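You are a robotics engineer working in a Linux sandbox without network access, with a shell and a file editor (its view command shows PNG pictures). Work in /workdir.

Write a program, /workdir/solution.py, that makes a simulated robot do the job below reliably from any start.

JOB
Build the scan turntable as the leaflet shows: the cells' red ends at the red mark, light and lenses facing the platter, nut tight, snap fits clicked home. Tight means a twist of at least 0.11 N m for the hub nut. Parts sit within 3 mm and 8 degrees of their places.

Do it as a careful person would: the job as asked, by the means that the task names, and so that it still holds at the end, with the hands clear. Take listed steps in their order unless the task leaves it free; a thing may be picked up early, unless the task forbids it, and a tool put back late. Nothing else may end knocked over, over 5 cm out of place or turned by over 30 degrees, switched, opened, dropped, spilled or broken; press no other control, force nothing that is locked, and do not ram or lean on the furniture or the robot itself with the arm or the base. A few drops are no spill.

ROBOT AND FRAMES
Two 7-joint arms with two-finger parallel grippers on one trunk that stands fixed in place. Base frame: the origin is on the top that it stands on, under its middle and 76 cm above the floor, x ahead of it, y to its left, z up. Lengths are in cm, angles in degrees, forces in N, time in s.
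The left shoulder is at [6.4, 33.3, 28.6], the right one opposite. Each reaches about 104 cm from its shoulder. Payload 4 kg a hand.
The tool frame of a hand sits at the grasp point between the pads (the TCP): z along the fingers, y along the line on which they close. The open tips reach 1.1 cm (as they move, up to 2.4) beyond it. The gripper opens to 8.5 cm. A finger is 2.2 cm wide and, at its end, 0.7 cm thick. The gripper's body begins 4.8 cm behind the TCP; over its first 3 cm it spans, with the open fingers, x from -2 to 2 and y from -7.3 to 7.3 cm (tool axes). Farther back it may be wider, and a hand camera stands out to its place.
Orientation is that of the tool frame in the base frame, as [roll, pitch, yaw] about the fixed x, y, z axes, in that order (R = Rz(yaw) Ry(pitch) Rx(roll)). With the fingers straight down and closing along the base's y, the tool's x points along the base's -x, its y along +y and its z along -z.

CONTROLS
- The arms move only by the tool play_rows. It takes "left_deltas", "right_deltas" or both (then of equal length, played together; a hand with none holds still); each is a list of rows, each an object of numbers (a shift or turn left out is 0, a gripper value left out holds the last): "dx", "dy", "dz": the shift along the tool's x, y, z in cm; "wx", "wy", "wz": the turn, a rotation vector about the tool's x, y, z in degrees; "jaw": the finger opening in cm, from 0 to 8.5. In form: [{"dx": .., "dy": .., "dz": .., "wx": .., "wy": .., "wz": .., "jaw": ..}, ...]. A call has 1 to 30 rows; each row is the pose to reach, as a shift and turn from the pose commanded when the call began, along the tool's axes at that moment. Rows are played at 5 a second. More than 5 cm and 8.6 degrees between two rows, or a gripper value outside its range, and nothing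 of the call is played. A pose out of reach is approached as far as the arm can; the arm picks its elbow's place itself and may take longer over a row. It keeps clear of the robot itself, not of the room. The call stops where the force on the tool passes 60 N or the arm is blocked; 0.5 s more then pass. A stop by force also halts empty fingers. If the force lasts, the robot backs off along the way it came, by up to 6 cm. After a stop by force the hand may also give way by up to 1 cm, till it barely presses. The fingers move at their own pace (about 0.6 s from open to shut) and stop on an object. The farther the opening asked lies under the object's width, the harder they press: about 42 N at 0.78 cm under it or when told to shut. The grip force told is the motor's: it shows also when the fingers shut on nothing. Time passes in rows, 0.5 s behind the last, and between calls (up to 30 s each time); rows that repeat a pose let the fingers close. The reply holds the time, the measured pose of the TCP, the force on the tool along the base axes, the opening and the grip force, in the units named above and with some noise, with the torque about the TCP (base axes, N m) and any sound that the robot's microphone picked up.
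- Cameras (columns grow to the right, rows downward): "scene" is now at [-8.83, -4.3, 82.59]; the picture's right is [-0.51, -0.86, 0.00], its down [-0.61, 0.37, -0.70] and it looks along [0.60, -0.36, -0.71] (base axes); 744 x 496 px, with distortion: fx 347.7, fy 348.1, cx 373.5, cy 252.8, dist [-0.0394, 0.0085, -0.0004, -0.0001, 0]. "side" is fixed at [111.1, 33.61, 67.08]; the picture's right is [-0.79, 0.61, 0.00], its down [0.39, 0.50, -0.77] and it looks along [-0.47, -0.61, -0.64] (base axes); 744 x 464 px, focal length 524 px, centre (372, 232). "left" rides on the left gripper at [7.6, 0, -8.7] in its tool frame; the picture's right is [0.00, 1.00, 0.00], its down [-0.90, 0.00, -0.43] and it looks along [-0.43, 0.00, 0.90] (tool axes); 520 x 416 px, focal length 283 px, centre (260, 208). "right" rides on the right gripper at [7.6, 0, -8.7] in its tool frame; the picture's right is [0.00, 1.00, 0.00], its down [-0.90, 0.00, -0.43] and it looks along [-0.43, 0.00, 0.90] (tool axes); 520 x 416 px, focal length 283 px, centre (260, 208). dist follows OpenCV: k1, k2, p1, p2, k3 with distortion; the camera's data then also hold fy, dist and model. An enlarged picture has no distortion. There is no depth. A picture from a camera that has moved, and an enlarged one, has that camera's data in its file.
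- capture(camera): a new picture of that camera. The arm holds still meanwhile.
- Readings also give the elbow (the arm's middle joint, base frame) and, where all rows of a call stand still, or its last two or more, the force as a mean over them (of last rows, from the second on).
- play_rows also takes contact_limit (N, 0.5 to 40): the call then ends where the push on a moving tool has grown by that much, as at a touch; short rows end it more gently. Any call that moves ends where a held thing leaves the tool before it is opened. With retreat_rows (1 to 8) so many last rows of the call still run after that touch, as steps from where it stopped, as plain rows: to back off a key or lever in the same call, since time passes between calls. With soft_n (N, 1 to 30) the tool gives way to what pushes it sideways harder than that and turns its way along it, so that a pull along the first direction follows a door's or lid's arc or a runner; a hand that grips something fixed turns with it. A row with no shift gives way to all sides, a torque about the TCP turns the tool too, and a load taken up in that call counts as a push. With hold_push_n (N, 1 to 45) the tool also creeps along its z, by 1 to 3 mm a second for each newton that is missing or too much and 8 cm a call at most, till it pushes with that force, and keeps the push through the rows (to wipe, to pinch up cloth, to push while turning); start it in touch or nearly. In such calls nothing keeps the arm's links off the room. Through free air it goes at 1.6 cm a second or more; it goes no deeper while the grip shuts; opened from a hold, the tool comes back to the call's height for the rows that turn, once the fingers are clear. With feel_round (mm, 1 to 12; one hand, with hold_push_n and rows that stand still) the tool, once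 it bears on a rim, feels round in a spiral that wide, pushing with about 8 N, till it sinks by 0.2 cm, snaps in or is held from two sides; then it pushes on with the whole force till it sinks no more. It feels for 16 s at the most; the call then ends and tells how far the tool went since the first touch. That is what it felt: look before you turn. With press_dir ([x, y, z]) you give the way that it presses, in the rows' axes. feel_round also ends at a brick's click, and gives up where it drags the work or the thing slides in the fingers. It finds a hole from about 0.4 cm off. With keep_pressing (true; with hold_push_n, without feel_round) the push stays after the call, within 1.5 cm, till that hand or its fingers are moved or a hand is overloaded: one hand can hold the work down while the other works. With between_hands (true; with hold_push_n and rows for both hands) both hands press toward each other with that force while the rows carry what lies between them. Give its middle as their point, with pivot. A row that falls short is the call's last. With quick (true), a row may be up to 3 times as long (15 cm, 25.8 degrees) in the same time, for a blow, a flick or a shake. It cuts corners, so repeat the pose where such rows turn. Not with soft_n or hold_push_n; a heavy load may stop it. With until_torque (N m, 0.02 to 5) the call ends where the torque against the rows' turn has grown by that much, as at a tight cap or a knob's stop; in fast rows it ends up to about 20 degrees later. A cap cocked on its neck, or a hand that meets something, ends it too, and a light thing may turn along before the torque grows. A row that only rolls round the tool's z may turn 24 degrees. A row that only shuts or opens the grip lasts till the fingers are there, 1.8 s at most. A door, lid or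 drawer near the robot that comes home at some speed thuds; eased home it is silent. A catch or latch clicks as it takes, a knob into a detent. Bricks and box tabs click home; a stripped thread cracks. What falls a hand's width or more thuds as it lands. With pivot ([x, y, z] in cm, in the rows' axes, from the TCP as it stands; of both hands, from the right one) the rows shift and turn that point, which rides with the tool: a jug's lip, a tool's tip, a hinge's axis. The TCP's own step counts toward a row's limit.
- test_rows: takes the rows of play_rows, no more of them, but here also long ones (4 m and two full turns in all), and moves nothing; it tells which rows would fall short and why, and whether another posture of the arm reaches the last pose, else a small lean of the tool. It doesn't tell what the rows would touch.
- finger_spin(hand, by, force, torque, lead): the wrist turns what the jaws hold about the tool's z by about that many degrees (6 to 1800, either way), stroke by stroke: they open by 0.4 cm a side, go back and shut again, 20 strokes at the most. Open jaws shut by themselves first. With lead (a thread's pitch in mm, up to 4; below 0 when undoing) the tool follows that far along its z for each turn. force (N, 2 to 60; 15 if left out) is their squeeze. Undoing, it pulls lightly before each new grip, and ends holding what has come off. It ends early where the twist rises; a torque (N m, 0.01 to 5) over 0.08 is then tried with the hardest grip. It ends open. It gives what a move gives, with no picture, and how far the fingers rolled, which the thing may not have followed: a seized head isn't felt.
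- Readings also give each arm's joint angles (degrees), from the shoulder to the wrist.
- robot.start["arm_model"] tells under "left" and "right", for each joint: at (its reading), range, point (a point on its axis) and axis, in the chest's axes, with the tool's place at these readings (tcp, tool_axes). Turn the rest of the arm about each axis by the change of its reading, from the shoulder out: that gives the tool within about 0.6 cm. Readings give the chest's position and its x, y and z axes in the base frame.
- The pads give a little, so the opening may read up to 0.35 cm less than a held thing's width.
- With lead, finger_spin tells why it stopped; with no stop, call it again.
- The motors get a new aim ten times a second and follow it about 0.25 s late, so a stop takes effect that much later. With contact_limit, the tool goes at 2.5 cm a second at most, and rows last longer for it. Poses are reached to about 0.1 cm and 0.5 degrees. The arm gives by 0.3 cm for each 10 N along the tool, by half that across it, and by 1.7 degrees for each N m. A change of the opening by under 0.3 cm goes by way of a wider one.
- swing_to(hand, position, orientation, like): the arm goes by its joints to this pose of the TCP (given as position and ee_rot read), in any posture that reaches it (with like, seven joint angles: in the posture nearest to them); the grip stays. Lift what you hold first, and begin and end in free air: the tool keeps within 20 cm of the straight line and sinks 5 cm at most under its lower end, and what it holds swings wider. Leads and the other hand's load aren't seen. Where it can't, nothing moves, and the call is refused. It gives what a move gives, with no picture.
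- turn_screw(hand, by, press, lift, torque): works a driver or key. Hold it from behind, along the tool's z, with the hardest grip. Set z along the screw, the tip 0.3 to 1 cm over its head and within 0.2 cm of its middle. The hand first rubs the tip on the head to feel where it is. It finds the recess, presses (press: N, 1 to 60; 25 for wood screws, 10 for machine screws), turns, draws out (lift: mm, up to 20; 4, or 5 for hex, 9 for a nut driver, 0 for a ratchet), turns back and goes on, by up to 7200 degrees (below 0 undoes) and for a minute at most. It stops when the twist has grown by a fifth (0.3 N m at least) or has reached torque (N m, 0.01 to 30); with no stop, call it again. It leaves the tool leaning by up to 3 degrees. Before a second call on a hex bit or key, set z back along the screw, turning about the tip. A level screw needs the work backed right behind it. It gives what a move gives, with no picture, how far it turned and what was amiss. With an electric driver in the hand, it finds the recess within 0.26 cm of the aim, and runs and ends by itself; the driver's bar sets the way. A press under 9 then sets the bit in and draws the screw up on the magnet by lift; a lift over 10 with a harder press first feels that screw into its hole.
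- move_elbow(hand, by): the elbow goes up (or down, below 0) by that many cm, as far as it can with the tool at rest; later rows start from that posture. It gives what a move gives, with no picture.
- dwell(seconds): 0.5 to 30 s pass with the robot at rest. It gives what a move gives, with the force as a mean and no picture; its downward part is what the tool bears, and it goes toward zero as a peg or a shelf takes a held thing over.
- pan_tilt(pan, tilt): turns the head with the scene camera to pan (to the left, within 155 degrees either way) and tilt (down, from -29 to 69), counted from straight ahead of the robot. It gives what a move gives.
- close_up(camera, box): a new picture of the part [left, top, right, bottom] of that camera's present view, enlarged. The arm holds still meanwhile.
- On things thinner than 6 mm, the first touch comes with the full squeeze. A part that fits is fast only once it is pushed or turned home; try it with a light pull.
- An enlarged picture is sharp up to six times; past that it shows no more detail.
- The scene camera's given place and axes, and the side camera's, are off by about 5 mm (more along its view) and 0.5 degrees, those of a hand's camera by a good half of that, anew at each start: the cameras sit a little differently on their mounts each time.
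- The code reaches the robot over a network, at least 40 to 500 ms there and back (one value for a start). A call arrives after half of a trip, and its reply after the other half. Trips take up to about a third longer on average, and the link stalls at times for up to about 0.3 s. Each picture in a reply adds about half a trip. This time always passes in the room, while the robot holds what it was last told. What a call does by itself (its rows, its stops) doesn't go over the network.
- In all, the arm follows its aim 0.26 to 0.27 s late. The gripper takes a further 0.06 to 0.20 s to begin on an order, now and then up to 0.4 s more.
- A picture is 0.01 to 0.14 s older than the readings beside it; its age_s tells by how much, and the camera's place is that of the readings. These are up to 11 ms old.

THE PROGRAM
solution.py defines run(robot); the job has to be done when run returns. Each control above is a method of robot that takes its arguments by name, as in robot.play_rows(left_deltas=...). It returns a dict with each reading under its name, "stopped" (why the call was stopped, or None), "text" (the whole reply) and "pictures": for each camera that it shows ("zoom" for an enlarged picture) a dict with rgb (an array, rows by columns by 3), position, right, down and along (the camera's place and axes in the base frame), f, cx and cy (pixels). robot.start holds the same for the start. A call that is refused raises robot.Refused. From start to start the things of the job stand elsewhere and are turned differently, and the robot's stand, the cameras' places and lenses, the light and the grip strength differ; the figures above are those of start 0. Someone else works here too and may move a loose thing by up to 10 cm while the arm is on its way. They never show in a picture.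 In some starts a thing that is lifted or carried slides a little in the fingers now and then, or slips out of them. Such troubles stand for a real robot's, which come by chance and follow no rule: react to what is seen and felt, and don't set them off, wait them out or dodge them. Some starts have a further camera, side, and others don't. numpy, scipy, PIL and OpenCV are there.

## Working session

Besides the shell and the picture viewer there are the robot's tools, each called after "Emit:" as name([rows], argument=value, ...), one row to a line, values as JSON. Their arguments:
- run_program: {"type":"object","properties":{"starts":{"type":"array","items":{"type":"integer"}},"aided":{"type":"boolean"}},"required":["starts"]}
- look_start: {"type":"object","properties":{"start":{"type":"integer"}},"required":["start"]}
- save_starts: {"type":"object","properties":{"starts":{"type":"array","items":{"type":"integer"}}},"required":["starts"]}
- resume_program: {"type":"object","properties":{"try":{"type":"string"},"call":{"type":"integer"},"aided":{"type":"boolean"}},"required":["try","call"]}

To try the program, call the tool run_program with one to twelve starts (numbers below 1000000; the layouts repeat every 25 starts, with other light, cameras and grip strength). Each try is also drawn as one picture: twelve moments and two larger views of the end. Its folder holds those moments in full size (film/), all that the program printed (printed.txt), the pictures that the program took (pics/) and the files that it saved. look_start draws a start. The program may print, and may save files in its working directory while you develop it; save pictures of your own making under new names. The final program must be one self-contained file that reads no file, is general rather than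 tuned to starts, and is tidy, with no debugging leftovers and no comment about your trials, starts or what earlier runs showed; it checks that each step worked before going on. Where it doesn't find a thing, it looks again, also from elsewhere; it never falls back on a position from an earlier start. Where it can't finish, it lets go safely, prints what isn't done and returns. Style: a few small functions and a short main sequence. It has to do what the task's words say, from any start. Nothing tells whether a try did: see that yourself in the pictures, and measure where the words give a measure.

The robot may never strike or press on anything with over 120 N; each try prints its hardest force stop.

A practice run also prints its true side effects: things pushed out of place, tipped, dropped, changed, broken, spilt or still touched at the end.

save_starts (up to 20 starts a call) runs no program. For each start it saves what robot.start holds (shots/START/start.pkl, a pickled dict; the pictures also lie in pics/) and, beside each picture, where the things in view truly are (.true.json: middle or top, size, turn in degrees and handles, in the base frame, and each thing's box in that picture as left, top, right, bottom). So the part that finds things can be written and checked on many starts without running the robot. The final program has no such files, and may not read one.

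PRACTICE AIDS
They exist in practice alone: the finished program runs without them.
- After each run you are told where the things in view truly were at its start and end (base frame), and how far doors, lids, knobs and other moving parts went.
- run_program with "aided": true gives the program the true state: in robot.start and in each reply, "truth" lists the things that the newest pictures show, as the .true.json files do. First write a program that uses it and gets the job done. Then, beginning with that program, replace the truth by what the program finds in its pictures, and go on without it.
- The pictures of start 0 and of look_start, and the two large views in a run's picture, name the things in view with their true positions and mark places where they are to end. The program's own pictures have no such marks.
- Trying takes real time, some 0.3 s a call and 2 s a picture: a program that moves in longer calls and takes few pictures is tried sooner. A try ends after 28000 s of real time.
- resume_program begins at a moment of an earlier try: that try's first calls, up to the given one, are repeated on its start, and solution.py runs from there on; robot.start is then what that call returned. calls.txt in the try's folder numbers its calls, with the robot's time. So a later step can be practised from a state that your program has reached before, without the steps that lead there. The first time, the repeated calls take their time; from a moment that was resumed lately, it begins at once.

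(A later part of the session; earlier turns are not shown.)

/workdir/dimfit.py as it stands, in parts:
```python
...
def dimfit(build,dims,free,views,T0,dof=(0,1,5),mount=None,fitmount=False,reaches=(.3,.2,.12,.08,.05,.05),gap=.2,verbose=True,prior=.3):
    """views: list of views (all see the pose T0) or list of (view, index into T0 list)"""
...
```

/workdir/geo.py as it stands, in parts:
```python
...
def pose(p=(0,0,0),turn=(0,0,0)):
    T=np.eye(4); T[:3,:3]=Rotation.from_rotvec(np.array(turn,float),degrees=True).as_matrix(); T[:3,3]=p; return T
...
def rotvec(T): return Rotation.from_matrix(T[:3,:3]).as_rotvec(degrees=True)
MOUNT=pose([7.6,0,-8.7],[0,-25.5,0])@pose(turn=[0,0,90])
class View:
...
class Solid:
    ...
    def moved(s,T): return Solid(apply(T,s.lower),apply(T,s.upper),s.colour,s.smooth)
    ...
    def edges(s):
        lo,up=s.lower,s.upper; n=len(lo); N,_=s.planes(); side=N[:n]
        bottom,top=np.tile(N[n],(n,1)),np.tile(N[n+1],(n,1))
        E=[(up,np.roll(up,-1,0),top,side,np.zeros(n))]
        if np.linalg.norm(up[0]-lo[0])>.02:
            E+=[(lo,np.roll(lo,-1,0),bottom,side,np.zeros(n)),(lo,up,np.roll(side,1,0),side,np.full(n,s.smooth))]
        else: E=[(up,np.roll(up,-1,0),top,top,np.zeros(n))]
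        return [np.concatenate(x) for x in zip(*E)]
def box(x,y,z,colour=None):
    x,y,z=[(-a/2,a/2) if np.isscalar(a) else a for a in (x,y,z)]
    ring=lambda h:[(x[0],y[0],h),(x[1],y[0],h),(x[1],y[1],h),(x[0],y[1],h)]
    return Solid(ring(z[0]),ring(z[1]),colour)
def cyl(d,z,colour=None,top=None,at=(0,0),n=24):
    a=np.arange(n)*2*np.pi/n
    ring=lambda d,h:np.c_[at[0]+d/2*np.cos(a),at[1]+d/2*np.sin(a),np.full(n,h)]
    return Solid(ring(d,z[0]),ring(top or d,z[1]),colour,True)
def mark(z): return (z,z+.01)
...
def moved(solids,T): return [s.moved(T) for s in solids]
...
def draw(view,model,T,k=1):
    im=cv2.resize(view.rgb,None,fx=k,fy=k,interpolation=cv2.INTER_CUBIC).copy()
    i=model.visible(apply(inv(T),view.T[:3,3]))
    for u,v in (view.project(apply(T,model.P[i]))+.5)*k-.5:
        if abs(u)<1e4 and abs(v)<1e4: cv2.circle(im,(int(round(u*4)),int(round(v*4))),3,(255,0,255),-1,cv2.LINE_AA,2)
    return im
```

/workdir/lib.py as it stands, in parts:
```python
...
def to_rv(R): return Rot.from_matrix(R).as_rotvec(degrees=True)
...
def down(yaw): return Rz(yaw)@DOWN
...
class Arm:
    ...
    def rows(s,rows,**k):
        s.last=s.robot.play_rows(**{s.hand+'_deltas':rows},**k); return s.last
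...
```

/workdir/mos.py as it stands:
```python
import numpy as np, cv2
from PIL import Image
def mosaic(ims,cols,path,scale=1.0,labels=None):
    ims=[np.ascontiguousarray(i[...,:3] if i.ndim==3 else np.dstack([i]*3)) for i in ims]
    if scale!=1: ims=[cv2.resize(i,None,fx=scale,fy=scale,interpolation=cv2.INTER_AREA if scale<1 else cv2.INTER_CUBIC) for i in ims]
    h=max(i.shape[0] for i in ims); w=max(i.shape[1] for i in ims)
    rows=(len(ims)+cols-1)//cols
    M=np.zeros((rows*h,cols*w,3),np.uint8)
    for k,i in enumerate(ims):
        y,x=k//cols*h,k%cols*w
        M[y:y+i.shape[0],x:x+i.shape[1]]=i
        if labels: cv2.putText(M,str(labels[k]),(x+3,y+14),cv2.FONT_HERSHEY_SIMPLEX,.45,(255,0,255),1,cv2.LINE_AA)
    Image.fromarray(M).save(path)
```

```bash
cd /workdir
cat > t4.py <<'E'
from dimfit import *; import pickle; from mos import *
np.set_printoptions(precision=3,suppress=True,linewidth=200)
o=pickle.load(open('runs/009_start2/parts.pkl','rb')); o.update(pickle.load(open('runs/010_start2/parts.pkl','rb')))
def mk(z,C=np.eye(4)):
    v=View(z); T=np.eye(4); T[:3,:3]=z['R']; T[:3,3]=z['tcp']; v.given=v.T=T@MOUNT@C; return v
def cover(a,b,z0,z1,hy,hd,ry,ra,rb,rz):
    return [box(a,b,(z0,z1)),cyl(hd,mark(z1),at=(0,hy)),box(ra,(ry-rb/2,ry+rb/2),(z1,rz))]
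d=dict(a=6.4,b=13,z0=.6,z1=.9,hy=-3.6,hd=1.2,ry=2,ra=1.2,rb=4.4,rz=2.5)
V=[mk(z) for z in o['battery cover']]
T=pose([34.1,-47.1,.9],[0,0,-113])
d,M,Ts,C=dimfit(cover,d,[k for k in d if k not in('z0',)],V,T,fitmount=True,reaches=(.5,.4,.3,.2,.15,.1,.06,.04),prior=2); print(Ts[0][:3,3],rotvec(Ts[0]),C[:3,3],rotvec(C))
ims=[draw(v,M,Ts[0]) for v in V[:2]]
def go(name,build,d,T,fixed=(),sel=slice(None),dof=(0,1,5),show=(0,1)):
    V=[mk(z,C) for z in o[name][sel] if 'R' in z]
    _,M,Ts,_=dimfit(build,d,[],V,T,dof=dof,reaches=(.4,.3,.2),gap=.12,verbose=False)
    d,M,Ts,_=dimfit(build,d,[k for k in d if k not in fixed],V,Ts[0],dof=dof,reaches=(.25,.2,.15,.1,.08,.06,.04,.04),prior=2,gap=.12,verbose=False); print(name,{k:round(float(v),2) for k,v in d.items()},Ts[0][:3,3],rotvec(Ts[0]))
    ims.extend(draw(V[i],M,Ts[0]) for i in show)
def card(a,b,t,pa,pz,cd,cz,sd,sz,hx,hd,chx,chy,ca,cb,gx,gy):
    return [box(a,b,(0,t)),box(pa,pa,(t,pz)),cyl(cd,(pz,cz)),cyl(sd,(cz,sz))]+[s for k in(-1,1) for s in [cyl(hd,mark(t),at=(k*hx,0)),box((k*chx-ca/2,k*chx+ca/2),(chy-cb/2,chy+cb/2),(t,t+.1)),box((k*gx-.22,k*gx+.22),(gy-.13,gy+.13),(t,t+.08))]]
go('control card',card,dict(a=5,b=4,t=.16,pa=1.5,pz=1.5,cd=.8,cz=2.1,sd=.55,sz=3.3,hx=1.8,hd=.55,chx=1.65,chy=1.2,ca=1.,cb=.6,gx=1.8,gy=-1.1),pose([25.5,-52.8,.9],[0,0,95]))
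go('gear motor',lambda a,b,h,rd,rz,sd,sz:[box(a,b,(0,h)),cyl(rd,(h,rz)),cyl(sd,(rz,sz))],dict(a=3.2,b=4.4,h=1.8,rd=1.1,rz=1.9,sd=.5,sz=3.),pose([37.9,-60.1,.9],[0,0,162]))
go('drive wheel',lambda d,h,d2,h2:[cyl(d,(0,h)),cyl(d,(h,h2),top=d2)],dict(d=2.4,h=1.3,d2=1.8,h2=1.7),pose([37.8,-37.9,.9]),dof=(0,1),show=(1,))
go('speed knob',lambda d,h,d2,h1,h2:[cyl(d,(0,h)),cyl(d,(h,h1)),cyl(d,(h1,h2),top=d2)],dict(d=2.2,h=1.15,d2=1.9,h1=1.6,h2=1.8),pose([27.3,-34.1,.9]),dof=(0,1),show=(2,))
go('hub nut',lambda d,h,d2,h1,h2:[cyl(d,(0,h)),cyl(d,(h,h1)),cyl(d,(h1,h2),top=d2)],dict(d=2.4,h=1.25,d2=2.0,h1=1.7,h2=1.9),pose([71.3,-17.7,.9]),dof=(0,1),sel=slice(0,2),show=(1,))
go('prop stage',lambda d,h:[cyl(d,(0,h))],dict(d=5,h=3.4),pose([81.5,-19.8,.9]),dof=(0,1),show=(1,))
go('dotted platter',lambda d,h,d1,h1,d2,h2,hd:[cyl(d,(0,h),n=48),cyl(d1,(h,h1)),cyl(d2,(h1,h2)),cyl(hd,mark(h2))],dict(d=13,h=.6,d1=5,h1=1.3,d2=3.9,h2=2.2,hd=1.1),pose([68.9,-4.6,.9]),dof=(0,1),show=(2,))
X=pose(turn=[0,90,0])
go('support roller',lambda d,w,ad,al:moved([cyl(d,(-w/2,w/2)),cyl(ad,(-al/2,al/2))],X),dict(d=2.2,w=1.2,ad=.6,al=2.8),pose([58,-39.6,2.1],[0,0,45]),dof=(0,1,2,5),sel=slice(0,8,2),show=(1,))
go('battery cell',lambda d,l,r,nl:moved([cyl(d,(-l,r)),cyl(d,(r,nl)),cyl(.55,(nl,2.5))],X),dict(d=1.4,l=2.5,r=1.3,nl=2.4),pose([52.7,-47.1,1.9],[0,0,45]),dof=(0,1,2,5),sel=slice(0,8,2),show=(0,))
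go('thrust bush',lambda d,h,hd:[cyl(d,(-h/2,h/2)),cyl(hd,mark(h/2))],dict(d=2.6,h=1.,hd=1.1),pose([65.3,-39.5,1.1],[23,23,0]),dof=(0,1,2,3,4),show=(0,))
go('fill light',lambda x0,x1,b,h,s0,s1,sb,lb,l0,l1:[box((x0,x1),b,(0,h)),box((s0,s1),sb,mark(h)),box((x0-.1,x0),lb,(l0,l1))],dict(x0=-.85,x1=.95,b=4.8,h=2,s0=-.8,s1=-.3,sb=4.2,lb=4.3,l0=.25,l1=1.75),pose([83.8,2.7,.9],[0,0,9]),show=(0,3))
def mast(a,h,sa,sh,bx,bw,b0,b1,sx):
    return [box(a,a,(0,h)),box(sa,sa,(h,h+sh)),box((bx,-a/2),bw,(b0,b1)),box((sx-sa/2,sx+sa/2),sa,(b1,b1+sh))]
go('camera mast',mast,dict(a=2,h=12.6,sa=.85,sh=.8,bx=-3.6,bw=1.6,b0=7.9,b1=8.4,sx=-2.3),pose([59.3,3.7,0],[0,0,-179])@pose([1.3,0,0]),show=(0,2,3))
mosaic(ims,5,'pics/m.png',.75)
pickle.dump(C,open('C2.pkl','wb'))
E
python3 t4.py
```

```text
0.5 1614 med 0.0285; 0.4 1613 med 0.0232; 0.3 1613 med 0.0207; 0.2 1614 med 0.0183; 0.15 1614 med 0.0152; Traceback (most recent call last):
  File "/workdir/t4.py", line 11, in <module>
    d,M,Ts,C=dimfit(cover,d,[k for k in d if k not in('z0',)],V,T,fitmount=True,reaches=(.5,.4,.3,.2,.15,.1,.06,.04),prior=2); print(Ts[0][:3,3],rotvec(Ts[0]),C[:3,3],rotvec(C))
             ~~~~~~^^^^^^^^^^^^^^^^^^^^^^^^^^^^^^^^^^^^^^^^^^^^^^^^^^^^^^^^^^^^^^^^^^^^^^^^^^^^^^^^^^^^^^^^^^^^^^^^^^^^^^^^^^
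  File "/workdir/dimfit.py", line 34, in dimfit
    x=x+dx; r=res(x)
              ~~~^^^
  File "/workdir/dimfit.py", line 26, in res
    M,Ts=setup(x)
         ~~~~~^^^
  File "/workdir/dimfit.py", line 22, in setup
    return model(d),Ts
           ~~~~~^^^
  File "/workdir/dimfit.py", line 16, in model
    if key not in cache: cache[key]=Model(build(**d),like=M0)
                                    ~~~~~^^^^^^^^^^^^^^^^^^^^
  File "/workdir/geo.py", line 70, in __init__
    s.P=a[e]+(b-a)[e]*s.t[:,None]; s.D=unit(b-a)[e]; s.n1,s.n2,s.smooth=n1[e],n2[e],smooth[e]>0
        ~^^^
IndexError: index 40 is out of bounds for axis 0 with size 40
```

View /workdir/pics/m.png

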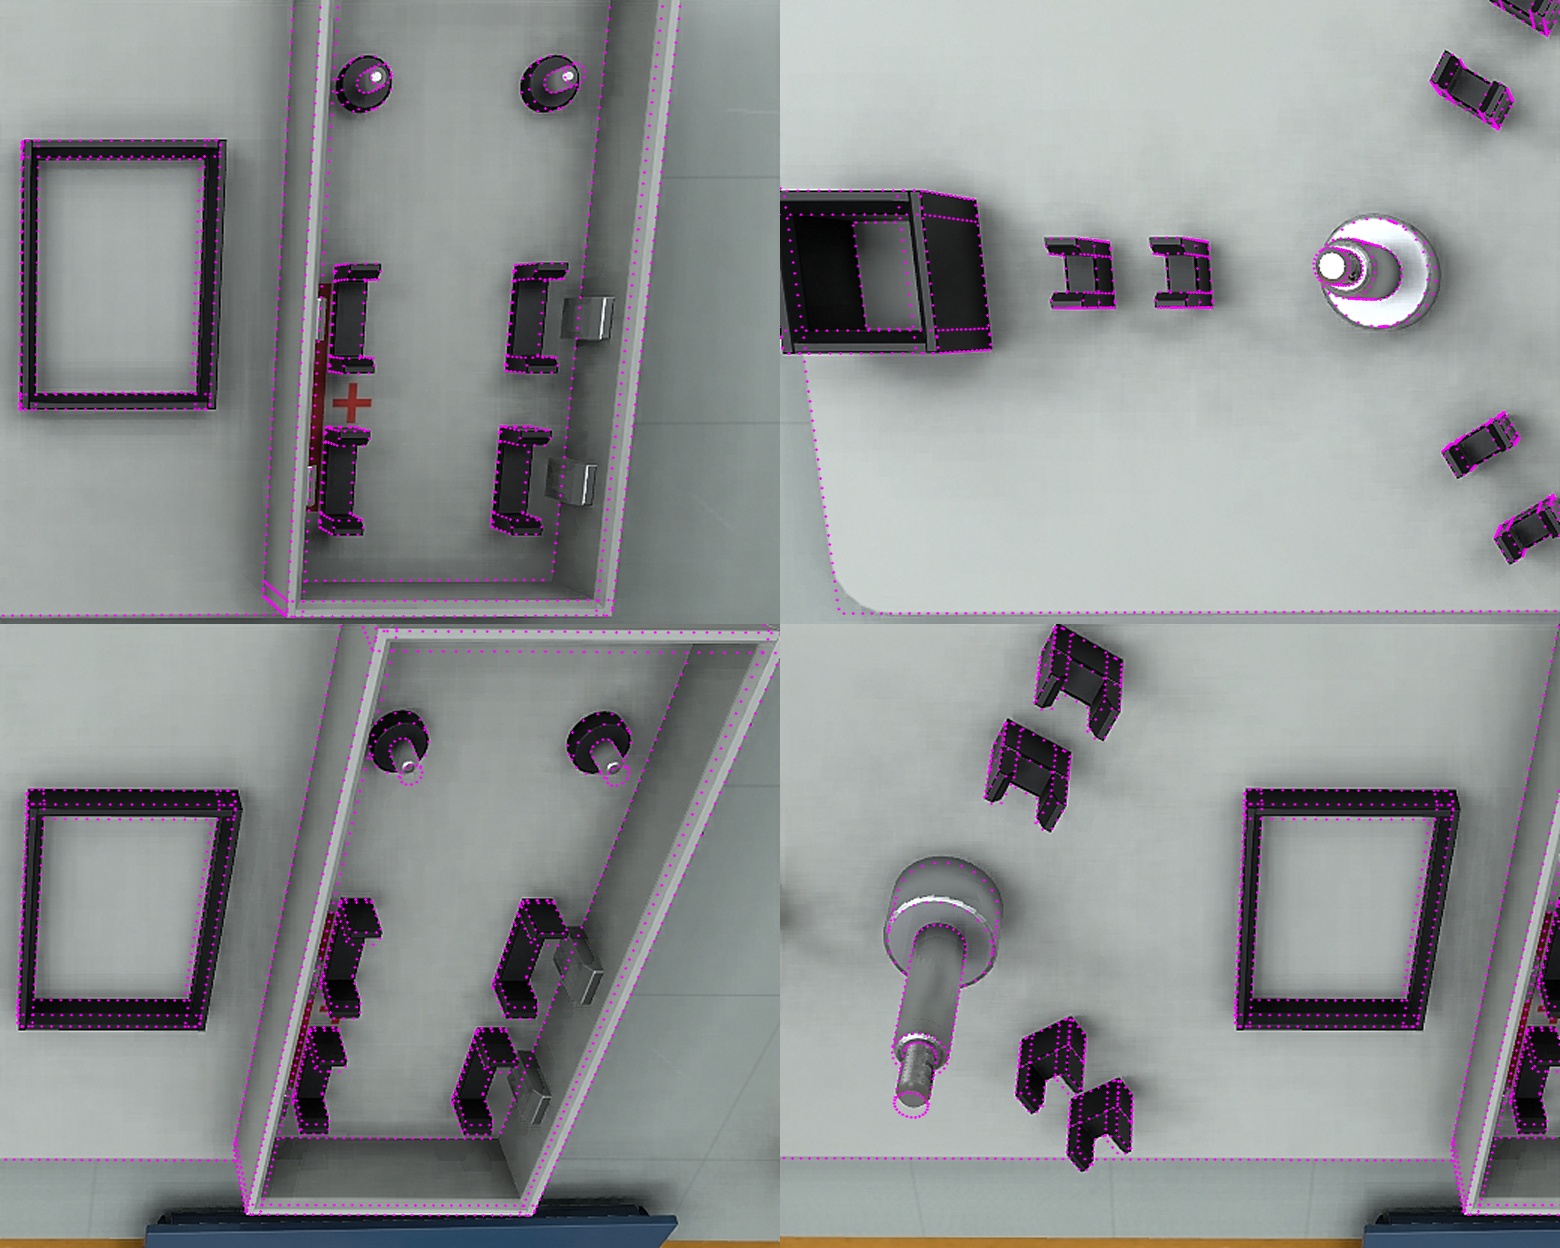

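```bash
cd /workdir; sed -i 's/if np.linalg.norm(up\[0\]-lo\[0\])>.02:/if abs(np.linalg.norm(up[0]-lo[0])-.01)>1e-7:/' geo.py; sed -i 's/return \[box(a,b,(z0,z1)),cyl(hd/return [box(a,b,(z1-.25,z1)),cyl(hd/' t4.py; python3 t4.py
```

```text
0.5 1605 med 0.0293; 0.4 1600 med 0.0217; 0.3 1600 med 0.0171; 0.2 1600 med 0.0132; 0.15 1600 med 0.0101; 0.1 1600 med 0.0094; 0.06 1599 med 0.0086; 0.04 1598 med 0.0078; 
 {'a': 6.324, 'b': 12.93, 'z1': 0.871, 'hy': -3.574, 'hd': 1.264, 'ry': 2.19, 'ra': 1.053, 'rb': 4.294, 'rz': 2.411}
[ 34.089 -47.13    0.9  ] [  -0.      -0.    -112.637] [-0.254  0.146  0.071] [-0.058  0.071 -0.051]
control card {'a': 4.95, 'b': 3.94, 't': 0.18, 'pa': 1.52, 'pz': 1.47, 'cd': 0.92, 'cz': 2.19, 'sd': 0.61, 'sz': 3.15, 'hx': 1.79, 'hd': 0.56, 'chx': 1.58, 'chy': 1.29, 'ca': 0.99, 'cb': 0.47, 'gx': 1.78, 'gy': -1.16} [ 25.549 -52.802   0.9  ] [ 0.     0.    94.557]
gear motor {'a': 2.95, 'b': 4.24, 'h': 1.77, 'rd': 1.17, 'rz': 1.91, 'sd': 0.59, 'sz': 2.87} [ 37.856 -60.1     0.9  ] [  0.      0.    161.844]
drive wheel {'d': 2.37, 'h': 1.34, 'd2': 1.77, 'h2': 1.71} [ 37.753 -38.015   0.9  ] [0. 0. 0.]
speed knob {'d': 2.16, 'h': 1.3, 'd2': 1.85, 'h1': 1.65, 'h2': 1.8} [ 27.351 -34.185   0.9  ] [0. 0. 0.]
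hub nut {'d': 2.3, 'h': 1.38, 'd2': 2.06, 'h1': 1.77, 'h2': 1.93} [ 71.293 -17.618   0.9  ] [0. 0. 0.]
prop stage {'d': 5.0, 'h': 3.33} [ 81.403 -19.786   0.9  ] [0. 0. 0.]
dotted platter {'d': 12.93, 'h': 0.64, 'd1': 4.98, 'h1': 1.45, 'd2': 3.89, 'h2': 2.24, 'hd': 1.13} [68.948 -4.637  0.9  ] [0. 0. 0.]
support roller {'d': 2.15, 'w': 1.22, 'ad': 0.62, 'al': 2.62} [ 57.973 -39.616   2.018] [ 0.     0.    45.361]
battery cell {'d': 1.38, 'l': 2.41, 'r': 1.37, 'nl': 2.38} [ 52.666 -47.065   1.841] [ 0.     0.    44.991]
thrust bush {'d': 2.59, 'h': 0.99, 'hd': 1.12} [ 65.227 -39.5     1.122] [23.355 23.519  0.035]
fill light {'x0': -0.73, 'x1': 0.93, 'b': 4.83, 'h': 1.99, 's0': -0.89, 's1': -0.28, 'sb': 4.25, 'lb': 4.24, 'l0': 0.06, 'l1': 1.69} [83.743  2.658  0.9  ] [0.    0.    9.279]
camera mast {'a': 1.99, 'h': 12.45, 'sa': 0.98, 'sh': 0.84, 'bx': -3.59, 'bw': 1.42, 'b0': 8.05, 'b1': 8.18, 'sx': -2.4} [58.039  3.69   0.   ] [  -0.      -0.    -178.854]
```

View /workdir/pics/m.png

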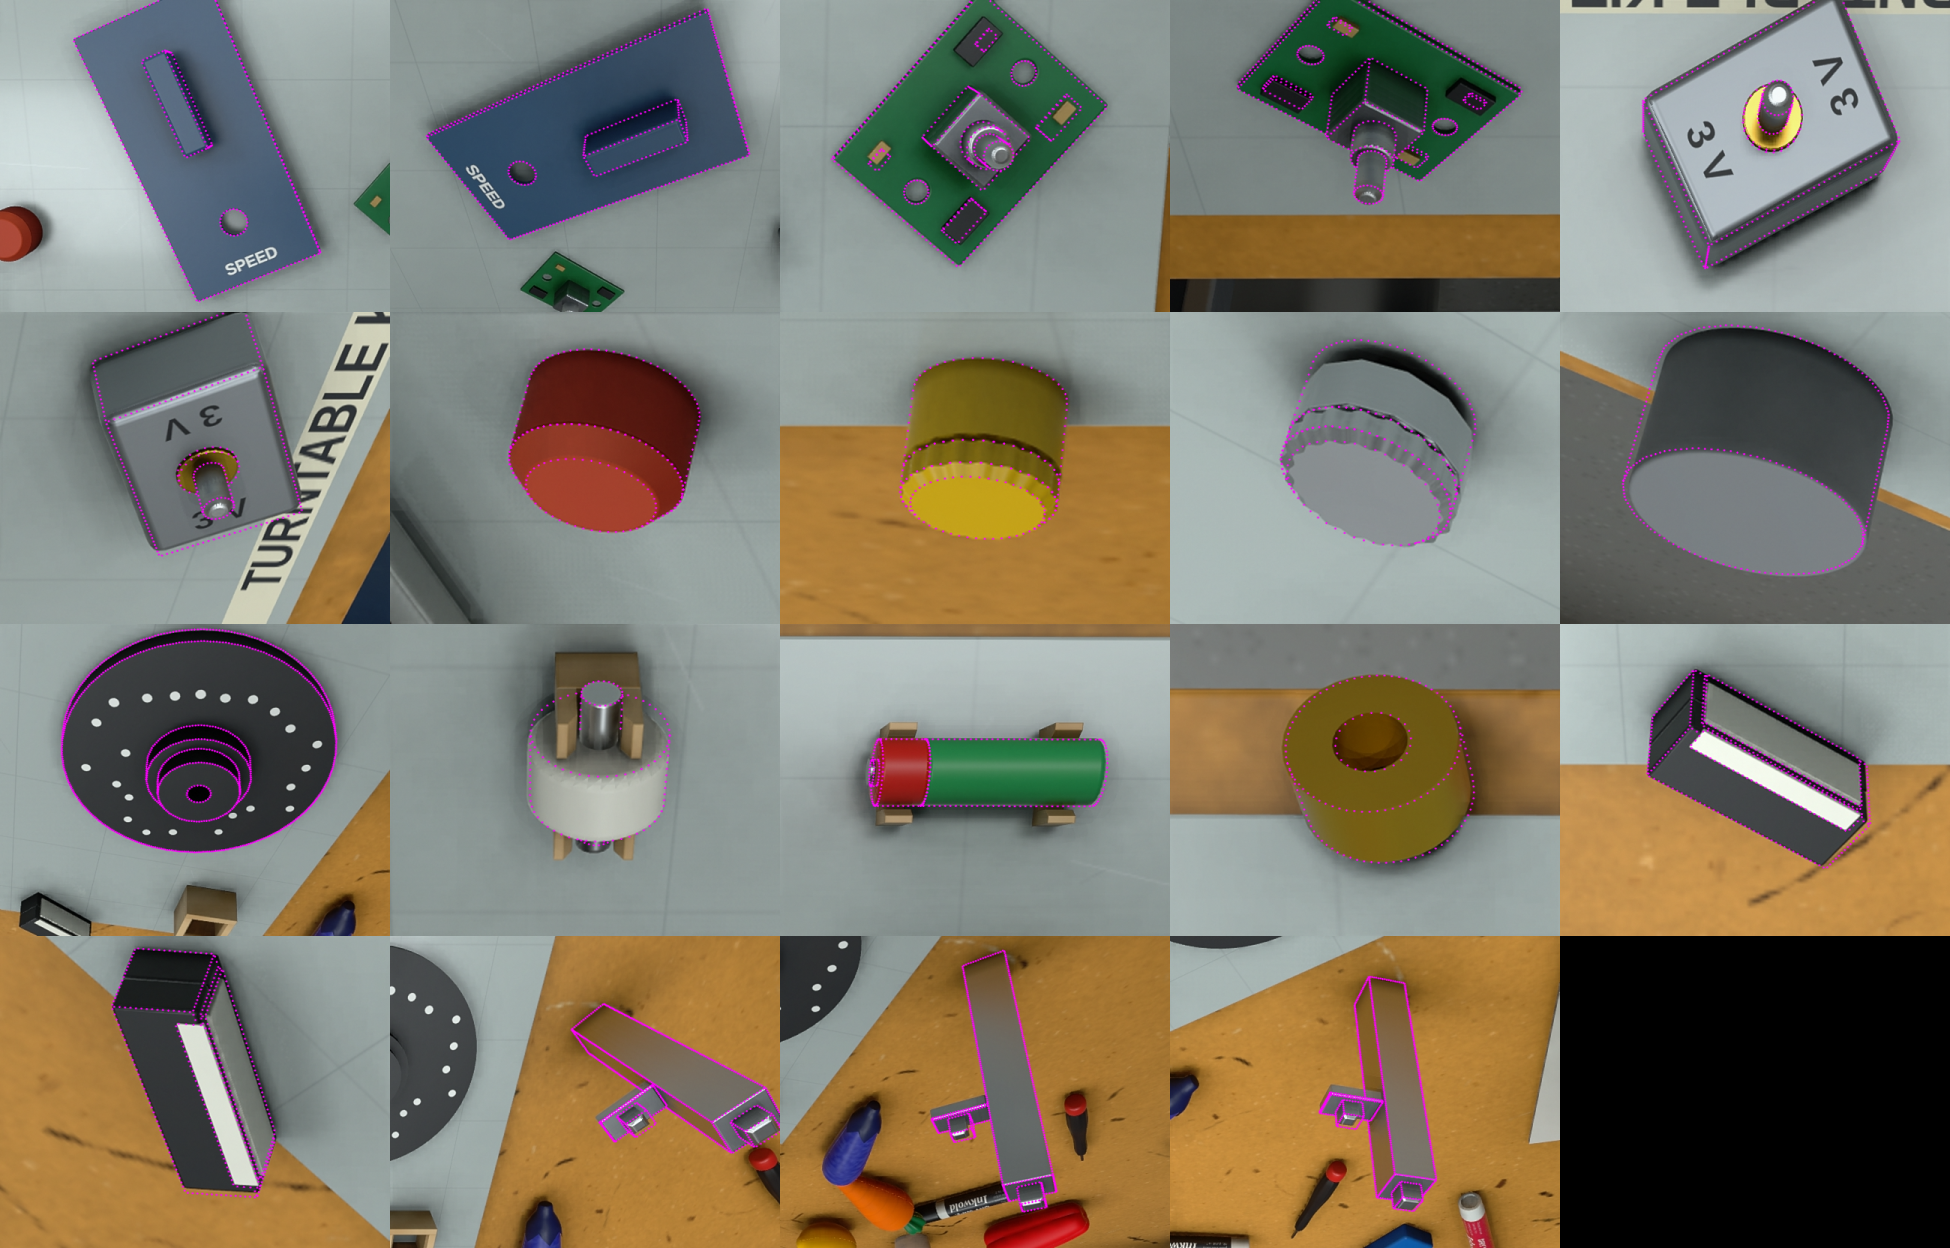

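```bash
cd /workdir
cat > solution.py <<'E'
import sys; sys.path.insert(0,'/workdir')
from lib import *
np.set_printoptions(precision=3,suppress=True,linewidth=200)
def run(robot):
    L=Arm(robot,'left'); A=Arm(robot,'right')
    L.go([40,40,40])
    def err(p,R): return np.r_[A.p-p,to_rv(A.R@R.T)]
    rng=np.random.default_rng(0)
    for p,R in [(np.array([50,-25,16.]),down(135)),(np.array([42,-33,12.]),down(200)),(np.array([60,-15,14.]),down(60))]:
        A.go(p,R); print('first',err(p,R),A.last['t'])
        for k in range(2):
            A.last=robot.dwell(seconds=.5); print(' dwell',err(p,R),A.F)
        for k in range(4):
            A.go(p,R); print(' again',err(p,R))
        for k in range(4):
            p=p-[0,0,.4]; A.go(p,R); print(' down',err(p,R))
    A.go([60,-15,20]); A.go([29,-43,20],down(135)); A.go([29,-43,5],down(135))
    for jaw in (8.5,6,4,2.5,1.5,0):
        A.go([29,-43,4.2],down(135),jaw=jaw); A.rows([{'jaw':jaw}]*2)
        robot.capture(camera='right')
        r=A.go([29,-43,1],step=.2,contact_limit=4); print(jaw,A.w,A.p,A.F,r['stopped'],r['t'])
        A.last=robot.dwell(seconds=.5); print('   ',A.p,A.F)
    print(r['text']); print({k:v for k,v in r.items() if k not in('text','pictures')})
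    r=A.rows([{}]*10,hold_push_n=15); print(r['text'])
    r=A.rows([{'dz':-2}]); print(A.p,A.F)
E
```

```text
(no output)
```

Emit:
run_program(starts=[1])

```text
start 1: the program ran to its end; ended at 85 s after 69 calls; force stops 0; side effects: none; picture: runs/011_start1/film.png
truly, at the start (base frame, cm): control card middle [37.9, -60.4, 2.6], turned 121.0 degrees; support roller middle [58.0, -39.6, 2.1], turned 45.0 degrees; support roller middle [62.2, -35.4, 2.1], turned 45.0 degrees; support roller middle [66.5, -31.1, 2.1], turned 45.0 degrees; thrust bush middle [61.4, -29.6, 1.4], turned 144.0 degrees; dotted platter middle [68.3, -4.0, 2.0], turned 22.0 degrees; gear motor middle [39.0, -50.8, 2.4], turned -91.0 degrees; drive wheel middle [21.1, -51.4, 1.8], turned 24.0 degrees; battery cell middle [47.9, -52.1, 1.6], turned -85.0 degrees; battery cell middle [49.2, -43.5, 1.9], turned 45.0 degrees; battery cover middle [33.4, -24.8, 1.9], turned 138.0 degrees; speed knob middle [30.0, -35.6, 1.8], turned 69.0 degrees; hub nut middle [73.5, -19.6, 1.9], turned -63.0 degrees; prop stage middle [81.7, -19.9, 2.6], turned 156.0 degrees; camera mast middle [73.1, 9.6, 7.6], turned 76.0 degrees; fill light middle [83.3, -6.0, 1.9], turned -37.0 degrees
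truly, at the end (base frame, cm): control card middle [37.9, -60.4, 2.6], turned 121.0 degrees; support roller middle [58.0, -39.6, 2.1], turned 45.0 degrees; support roller middle [62.2, -35.4, 2.1], turned 45.0 degrees; support roller middle [66.5, -31.1, 2.1], turned 45.0 degrees; thrust bush middle [61.4, -29.6, 1.4], turned 144.0 degrees; dotted platter middle [68.3, -4.0, 2.0], turned 22.0 degrees; gear motor middle [39.0, -50.8, 2.4], turned -91.0 degrees; drive wheel middle [21.1, -51.4, 1.8], turned 24.0 degrees; battery cell middle [47.9, -52.1, 1.6], turned -85.0 degrees; battery cell middle [49.2, -43.5, 1.9], turned 45.0 degrees; battery cover middle [33.4, -24.8, 1.9], turned 137.0 degrees; speed knob middle [30.0, -35.6, 1.8], turned 69.0 degrees; hub nut middle [73.5, -19.6, 1.9], turned -63.0 degrees; prop stage middle [81.7, -19.9, 2.6], turned 156.0 degrees; camera mast middle [73.1, 9.6, 7.6], turned 76.0 degrees; fill light middle [83.3, -6.0, 1.9], turned -37.0 degrees
3.9]
right_elbow: [25.33, -39.76, 65.4]
right joints allow a turn about the tool's z of: [240.0, -280.0]
chest position: [0.01, -0.0, 28.58]
chest axes: [[1.0, 0.0, 0.0], [0.0, 1.0, 0.0], [0.0, 0.0, 1.0]]
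head pan, tilt: [-13.9, 51.8]
stopped in row 6 (right hand): the force on the tool changed by as much as was asked; the commanded pose now lies on the row's line, as far along as the tool got
{'stopped': "stopped in row 6 (right hand): the force on the tool changed by as much as was asked; the commanded pose now lies on the row's line, as far along as the tool got", 't': 81.0, 'left_position': [40.13, 40.01, 39.96], 'left_ee_rot': [-180.0, 0.0, -180.0], 'left_force': [0.3, -0.4, -0.2], 'left_wrist_torque': [0.01, -0.01, -0.02], 'left_gripper_width': 8.53, 'left_finger_force': 0.1, 'left_joint angles': [-68.8, 15.4, -74.8, 83.1, 14.9, 92.6, 175.3], 'left_elbow': [8.96, 43.38, 68.92], 'right_position': [29.11, -42.94, 3.29], 'right_ee_rot': [180.0, 0.0, -44.7], 'right_force': [-0.2, -0.1, 0.5], 'right_wrist_torque': [-0.01, -0.06, 0.04], 'right_gripper_width': 0.02, 'right_finger_force': 23.9, 'right_joint angles': [-17.5, 29.1, 8.0, 142.6, -24.4, 9.4, 3.9], 'right_elbow': [25.33, -39.76, 65.4], "right joints allow a turn about the tool's z of": [240.0, -280.0], 'chest position': [0.01, -0.0, 28.58], 'chest axes': [[1.0, 0.0, 0.0], [0.0, 1.0, 0.0], [0.0, 0.0, 1.0]], 'head pan, tilt': [-13.9, 51.8], 'stopped in row 6 (right hand)': "the force on the tool changed by as much as was asked; the commanded pose now lies on the row's line, as far along as the tool got"}
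t: 84.6
left_position: [40.13, 40.02, 39.96]
left_ee_rot: [-180.0, 0.0, -180.0]
left_force: [0.8, 0.1, 0.1]
left_mean force: [-0.06, 0.09, 0.05]
left_wrist_torque: [-0.01, -0.02, 0.0]
left_gripper_width: 8.53
left_finger_force: 0.1
left_joint angles: [-68.8, 15.4, -74.8, 83.1, 14.9, 92.6, 175.3]
left_elbow: [8.96, 43.38, 68.92]
right_position: [29.13, -42.96, 3.28]
right_ee_rot: [-179.9, 0.0, -44.7]
right_force: [-2.1, 0.0, 15.4]
right_mean force: [-1.56, 0.41, 14.61]
right_wrist_torque: [0.03, 0.07, -0.01]
right_gripper_width: 0.02
right_finger_force: 23.8
right_joint angles: [-17.7, 29.2, 7.7, 142.6, -24.4, 9.3, 4.0]
right_elbow: [25.58, -39.57, 65.21]
right joints allow a turn about the tool's z of: [240.0, -280.0]
chest position: [0.01, 0.01, 28.58]
chest axes: [[1.0, 0.0, 0.0001], [0.0, 1.0, -0.0002], [-0.0001, 0.0002, 1.0]]
head pan, tilt: [-13.9, 51.8]
[ 29.1  -42.88   4.68] [ 1.1  0.6 -0.1]
```

```bash
cd /workdir; head -48 runs/011_start1/printed.txt | cut -c1-150; python3 -c "
from mos import *; import glob
fs=sorted(glob.glob('runs/011_start1/pics/*_right.png'))[1:]
mosaic([np.array(Image.open(f)) for f in fs],3,'pics/m.png')"
```

```text
first [-0.02   0.09   0.1   -0.212 -0.071  0.2  ] 9.7
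 dwell [-0.03   0.05   0.09  -0.141  0.    -0.   ] [-0.6  0.  -0.4]
 dwell [-0.03   0.05   0.09  -0.141  0.    -0.   ] [ 0.  -0.2 -0.3]
 again [ 0.06  -0.1   -0.14  -0.141  0.    -0.1  ]
 again [-0.07   0.03  -0.02   0.353 -0.071 -0.101]
 again [-0.05   0.04   0.01  -0.141  0.    -0.   ]
 again [ 0.04   0.01  -0.01  -0.141  0.    -0.1  ]
 down [ 0.15   0.05  -0.01   0.212 -0.07   0.2  ]
 down [-0.12   0.    -0.02   0.141  0.     0.2  ]
 down [ 0.02   0.05   0.    -0.212  0.071 -0.1  ]
 down [-0.01  -0.06   0.08  -0.141  0.    -0.1  ]
first [-0.03 -0.05  0.   -0.   -0.    0.3 ] 20.7
 dwell [-0.01 -0.06  0.01  0.    0.    0.1 ] [ 0.1 -0.2 -0.6]
 dwell [-0.01 -0.06  0.01  0.    0.    0.1 ] [ 0.4 -0.4 -0.4]
 again [0.   0.06 0.02 0.   0.   0.2 ]
 again [-0.02 -0.06  0.13  0.    0.   -0.4 ]
 again [ 0.08  0.04 -0.08 -0.   -0.    0.2 ]
 again [-0.08 -0.13 -0.12 -0.   -0.    0.1 ]
 down [ 0.05  0.01  0.09 -0.   -0.    0.1 ]
 down [ 0.01   0.03  -0.07  -0.034  0.094 -0.4  ]
 down [ 0.01   0.03  -0.11   0.06   0.128  0.1  ]
 down [-0.06   0.06   0.    -0.034  0.094  0.1  ]
first [ 0.08  -0.01   0.23   0.383 -0.337 -0.   ] 34.0
 dwell [ 0.1   -0.04   0.27   0.246 -0.373 -0.001] [-0.5  0.2  0.7]
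 dwell [ 0.11  -0.04   0.27   0.246 -0.373 -0.001] [-0.2  0.3  0.7]
 again [-0.09   0.03  -0.03  -0.123  0.187 -0.   ]
 again [ 0.02   0.    -0.09  -0.073  0.273 -0.   ]
 again [ 0.01   0.     0.12   0.333 -0.423 -0.001]
 again [ 0.01   0.    -0.02  -0.073  0.273 -0.   ]
 down [ 0.   -0.11  0.12 -0.15 -0.26  0.  ]
 down [-0.01   0.04  -0.08  -0.123  0.187 -0.   ]
 down [-0.02  -0.02  -0.05   0.446 -0.027  0.001]
 down [ 0.12   0.05   0.07  -0.037  0.137 -0.   ]
8.5 8.5 [ 28.96 -42.99   1.98] [ 0.5 -0.1  1. ] stopped in row 14 (right hand): the force on the tool changed by as much as was asked; the commanded p
    [ 28.96 -42.99   1.99] [-0.1  0.2  0.6]
6 6.05 [ 28.93 -42.92   2.78] [ 0.3 -0.1  0.5] stopped in row 10 (right hand): the force on the tool changed by as much as was asked; the commanded po
    [ 29.04 -42.91   2.79] [ 0.4  0.3 -0.7]
4 4.04 [ 29.   -43.03   3.13] [ 0.6 -0.2  0.6] stopped in row 7 (right hand): the force on the tool changed by as much as was asked; the commanded pos
    [ 28.99 -43.02   3.13] [-0.7  0.2  0.1]
2.5 2.52 [ 29.08 -43.05   3.3 ] [-0.3 -0.3  0.6] stopped in row 7 (right hand): the force on the tool changed by as much as was asked; the commanded p
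    [ 29.1  -43.07   3.3 ] [ 0.5 -0.1  0. ]
1.5 1.52 [ 28.89 -42.97   3.33] [-1.   0.   0.4] stopped in row 6 (right hand): the force on the tool changed by as much as was asked; the commanded p
    [ 28.89 -42.97   3.33] [ 0.1 -0.7 -0.1]
0 0.02 [ 29.11 -42.94   3.29] [-0.2 -0.1  0.5] stopped in row 6 (right hand): the force on the tool changed by as much as was asked; the commanded pos
    [ 29.14 -42.96   3.29] [-0.4  0.3  0.3]
t: 81.0
left_position: [40.13, 40.01, 39.96]
left_ee_rot: [-180.0, 0.0, -180.0]
```

View /workdir/pics/m.png

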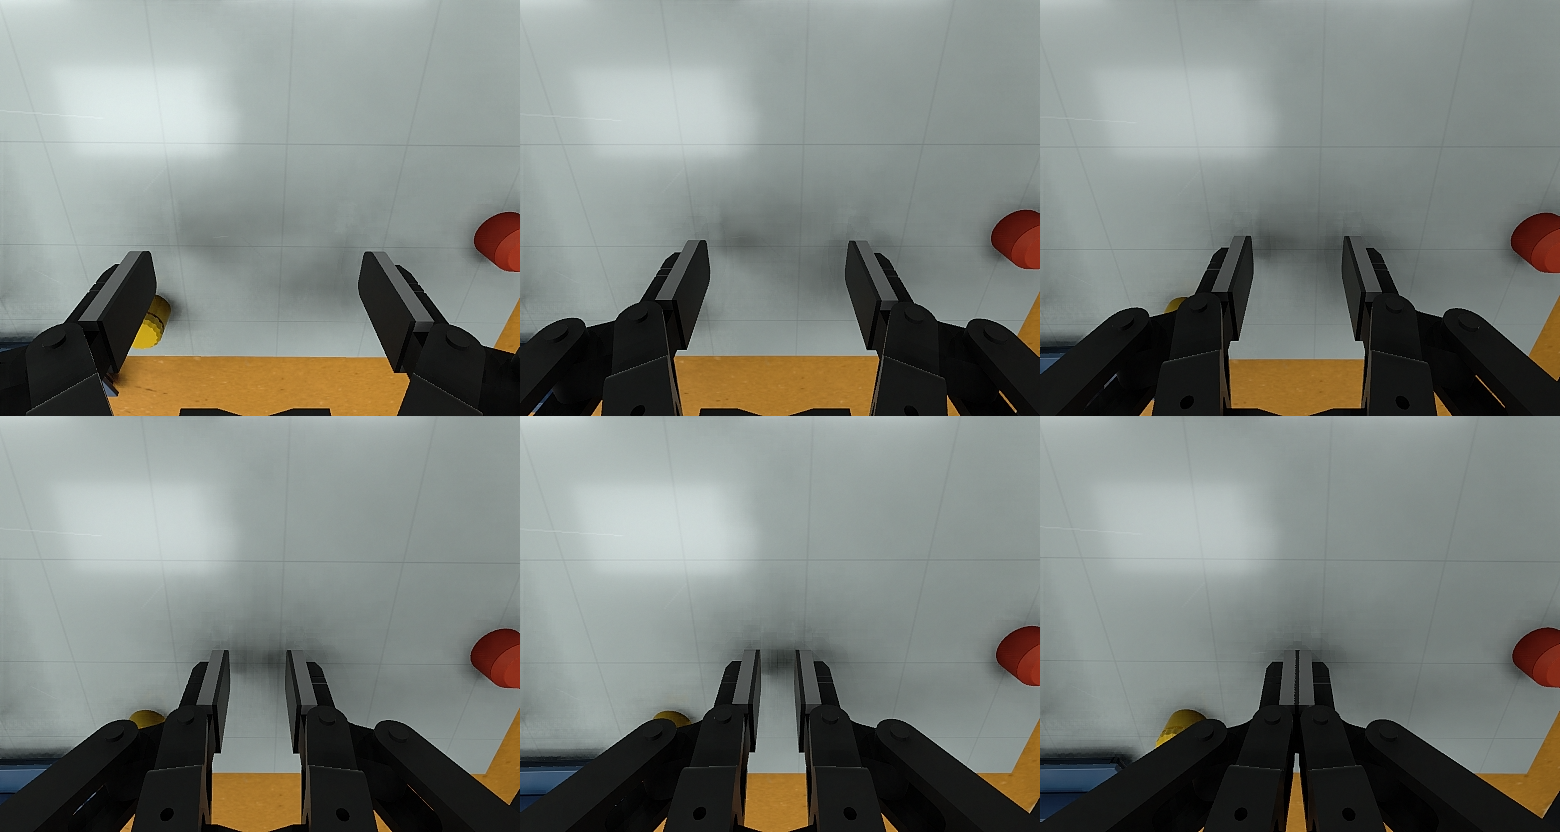

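```bash
cd /workdir
cat > solution.py <<'E'
import sys; sys.path.insert(0,'/workdir')
from lib import *
np.set_printoptions(precision=2,suppress=True,linewidth=200)
def run(robot):
    L=Arm(robot,'left'); A=Arm(robot,'right')
    L.go([40,40,40])
    p,R=np.array([50,-25,16.]),down(135)
    A.go(p,R)
    cmd=np.zeros(3)
    def show(n): print(n,R.T@(A.p-p)-cmd,to_rv(R.T@A.R),A.last['right_joint angles'])
    show('first')
    for k in range(4): A.rows([{}]); show('zero')
    for d,n,rows in [([.05,0,0],8,1),([-.05,0,0],8,1),([0,0,.4],5,2),([0,0,-.4],5,2),([0,0,.4],5,2),([0,0,-2],1,10),([0,0,2],1,10),([0,0,-2],1,10),([0,0,2],1,10)]:
        for k in range(n):
            cmd+=d; A.rows([dict(dx=d[0]*(i+1)/rows,dy=d[1]*(i+1)/rows,dz=d[2]*(i+1)/rows) for i in range(rows)]); show(d)
E
```

```text
(no output)
```

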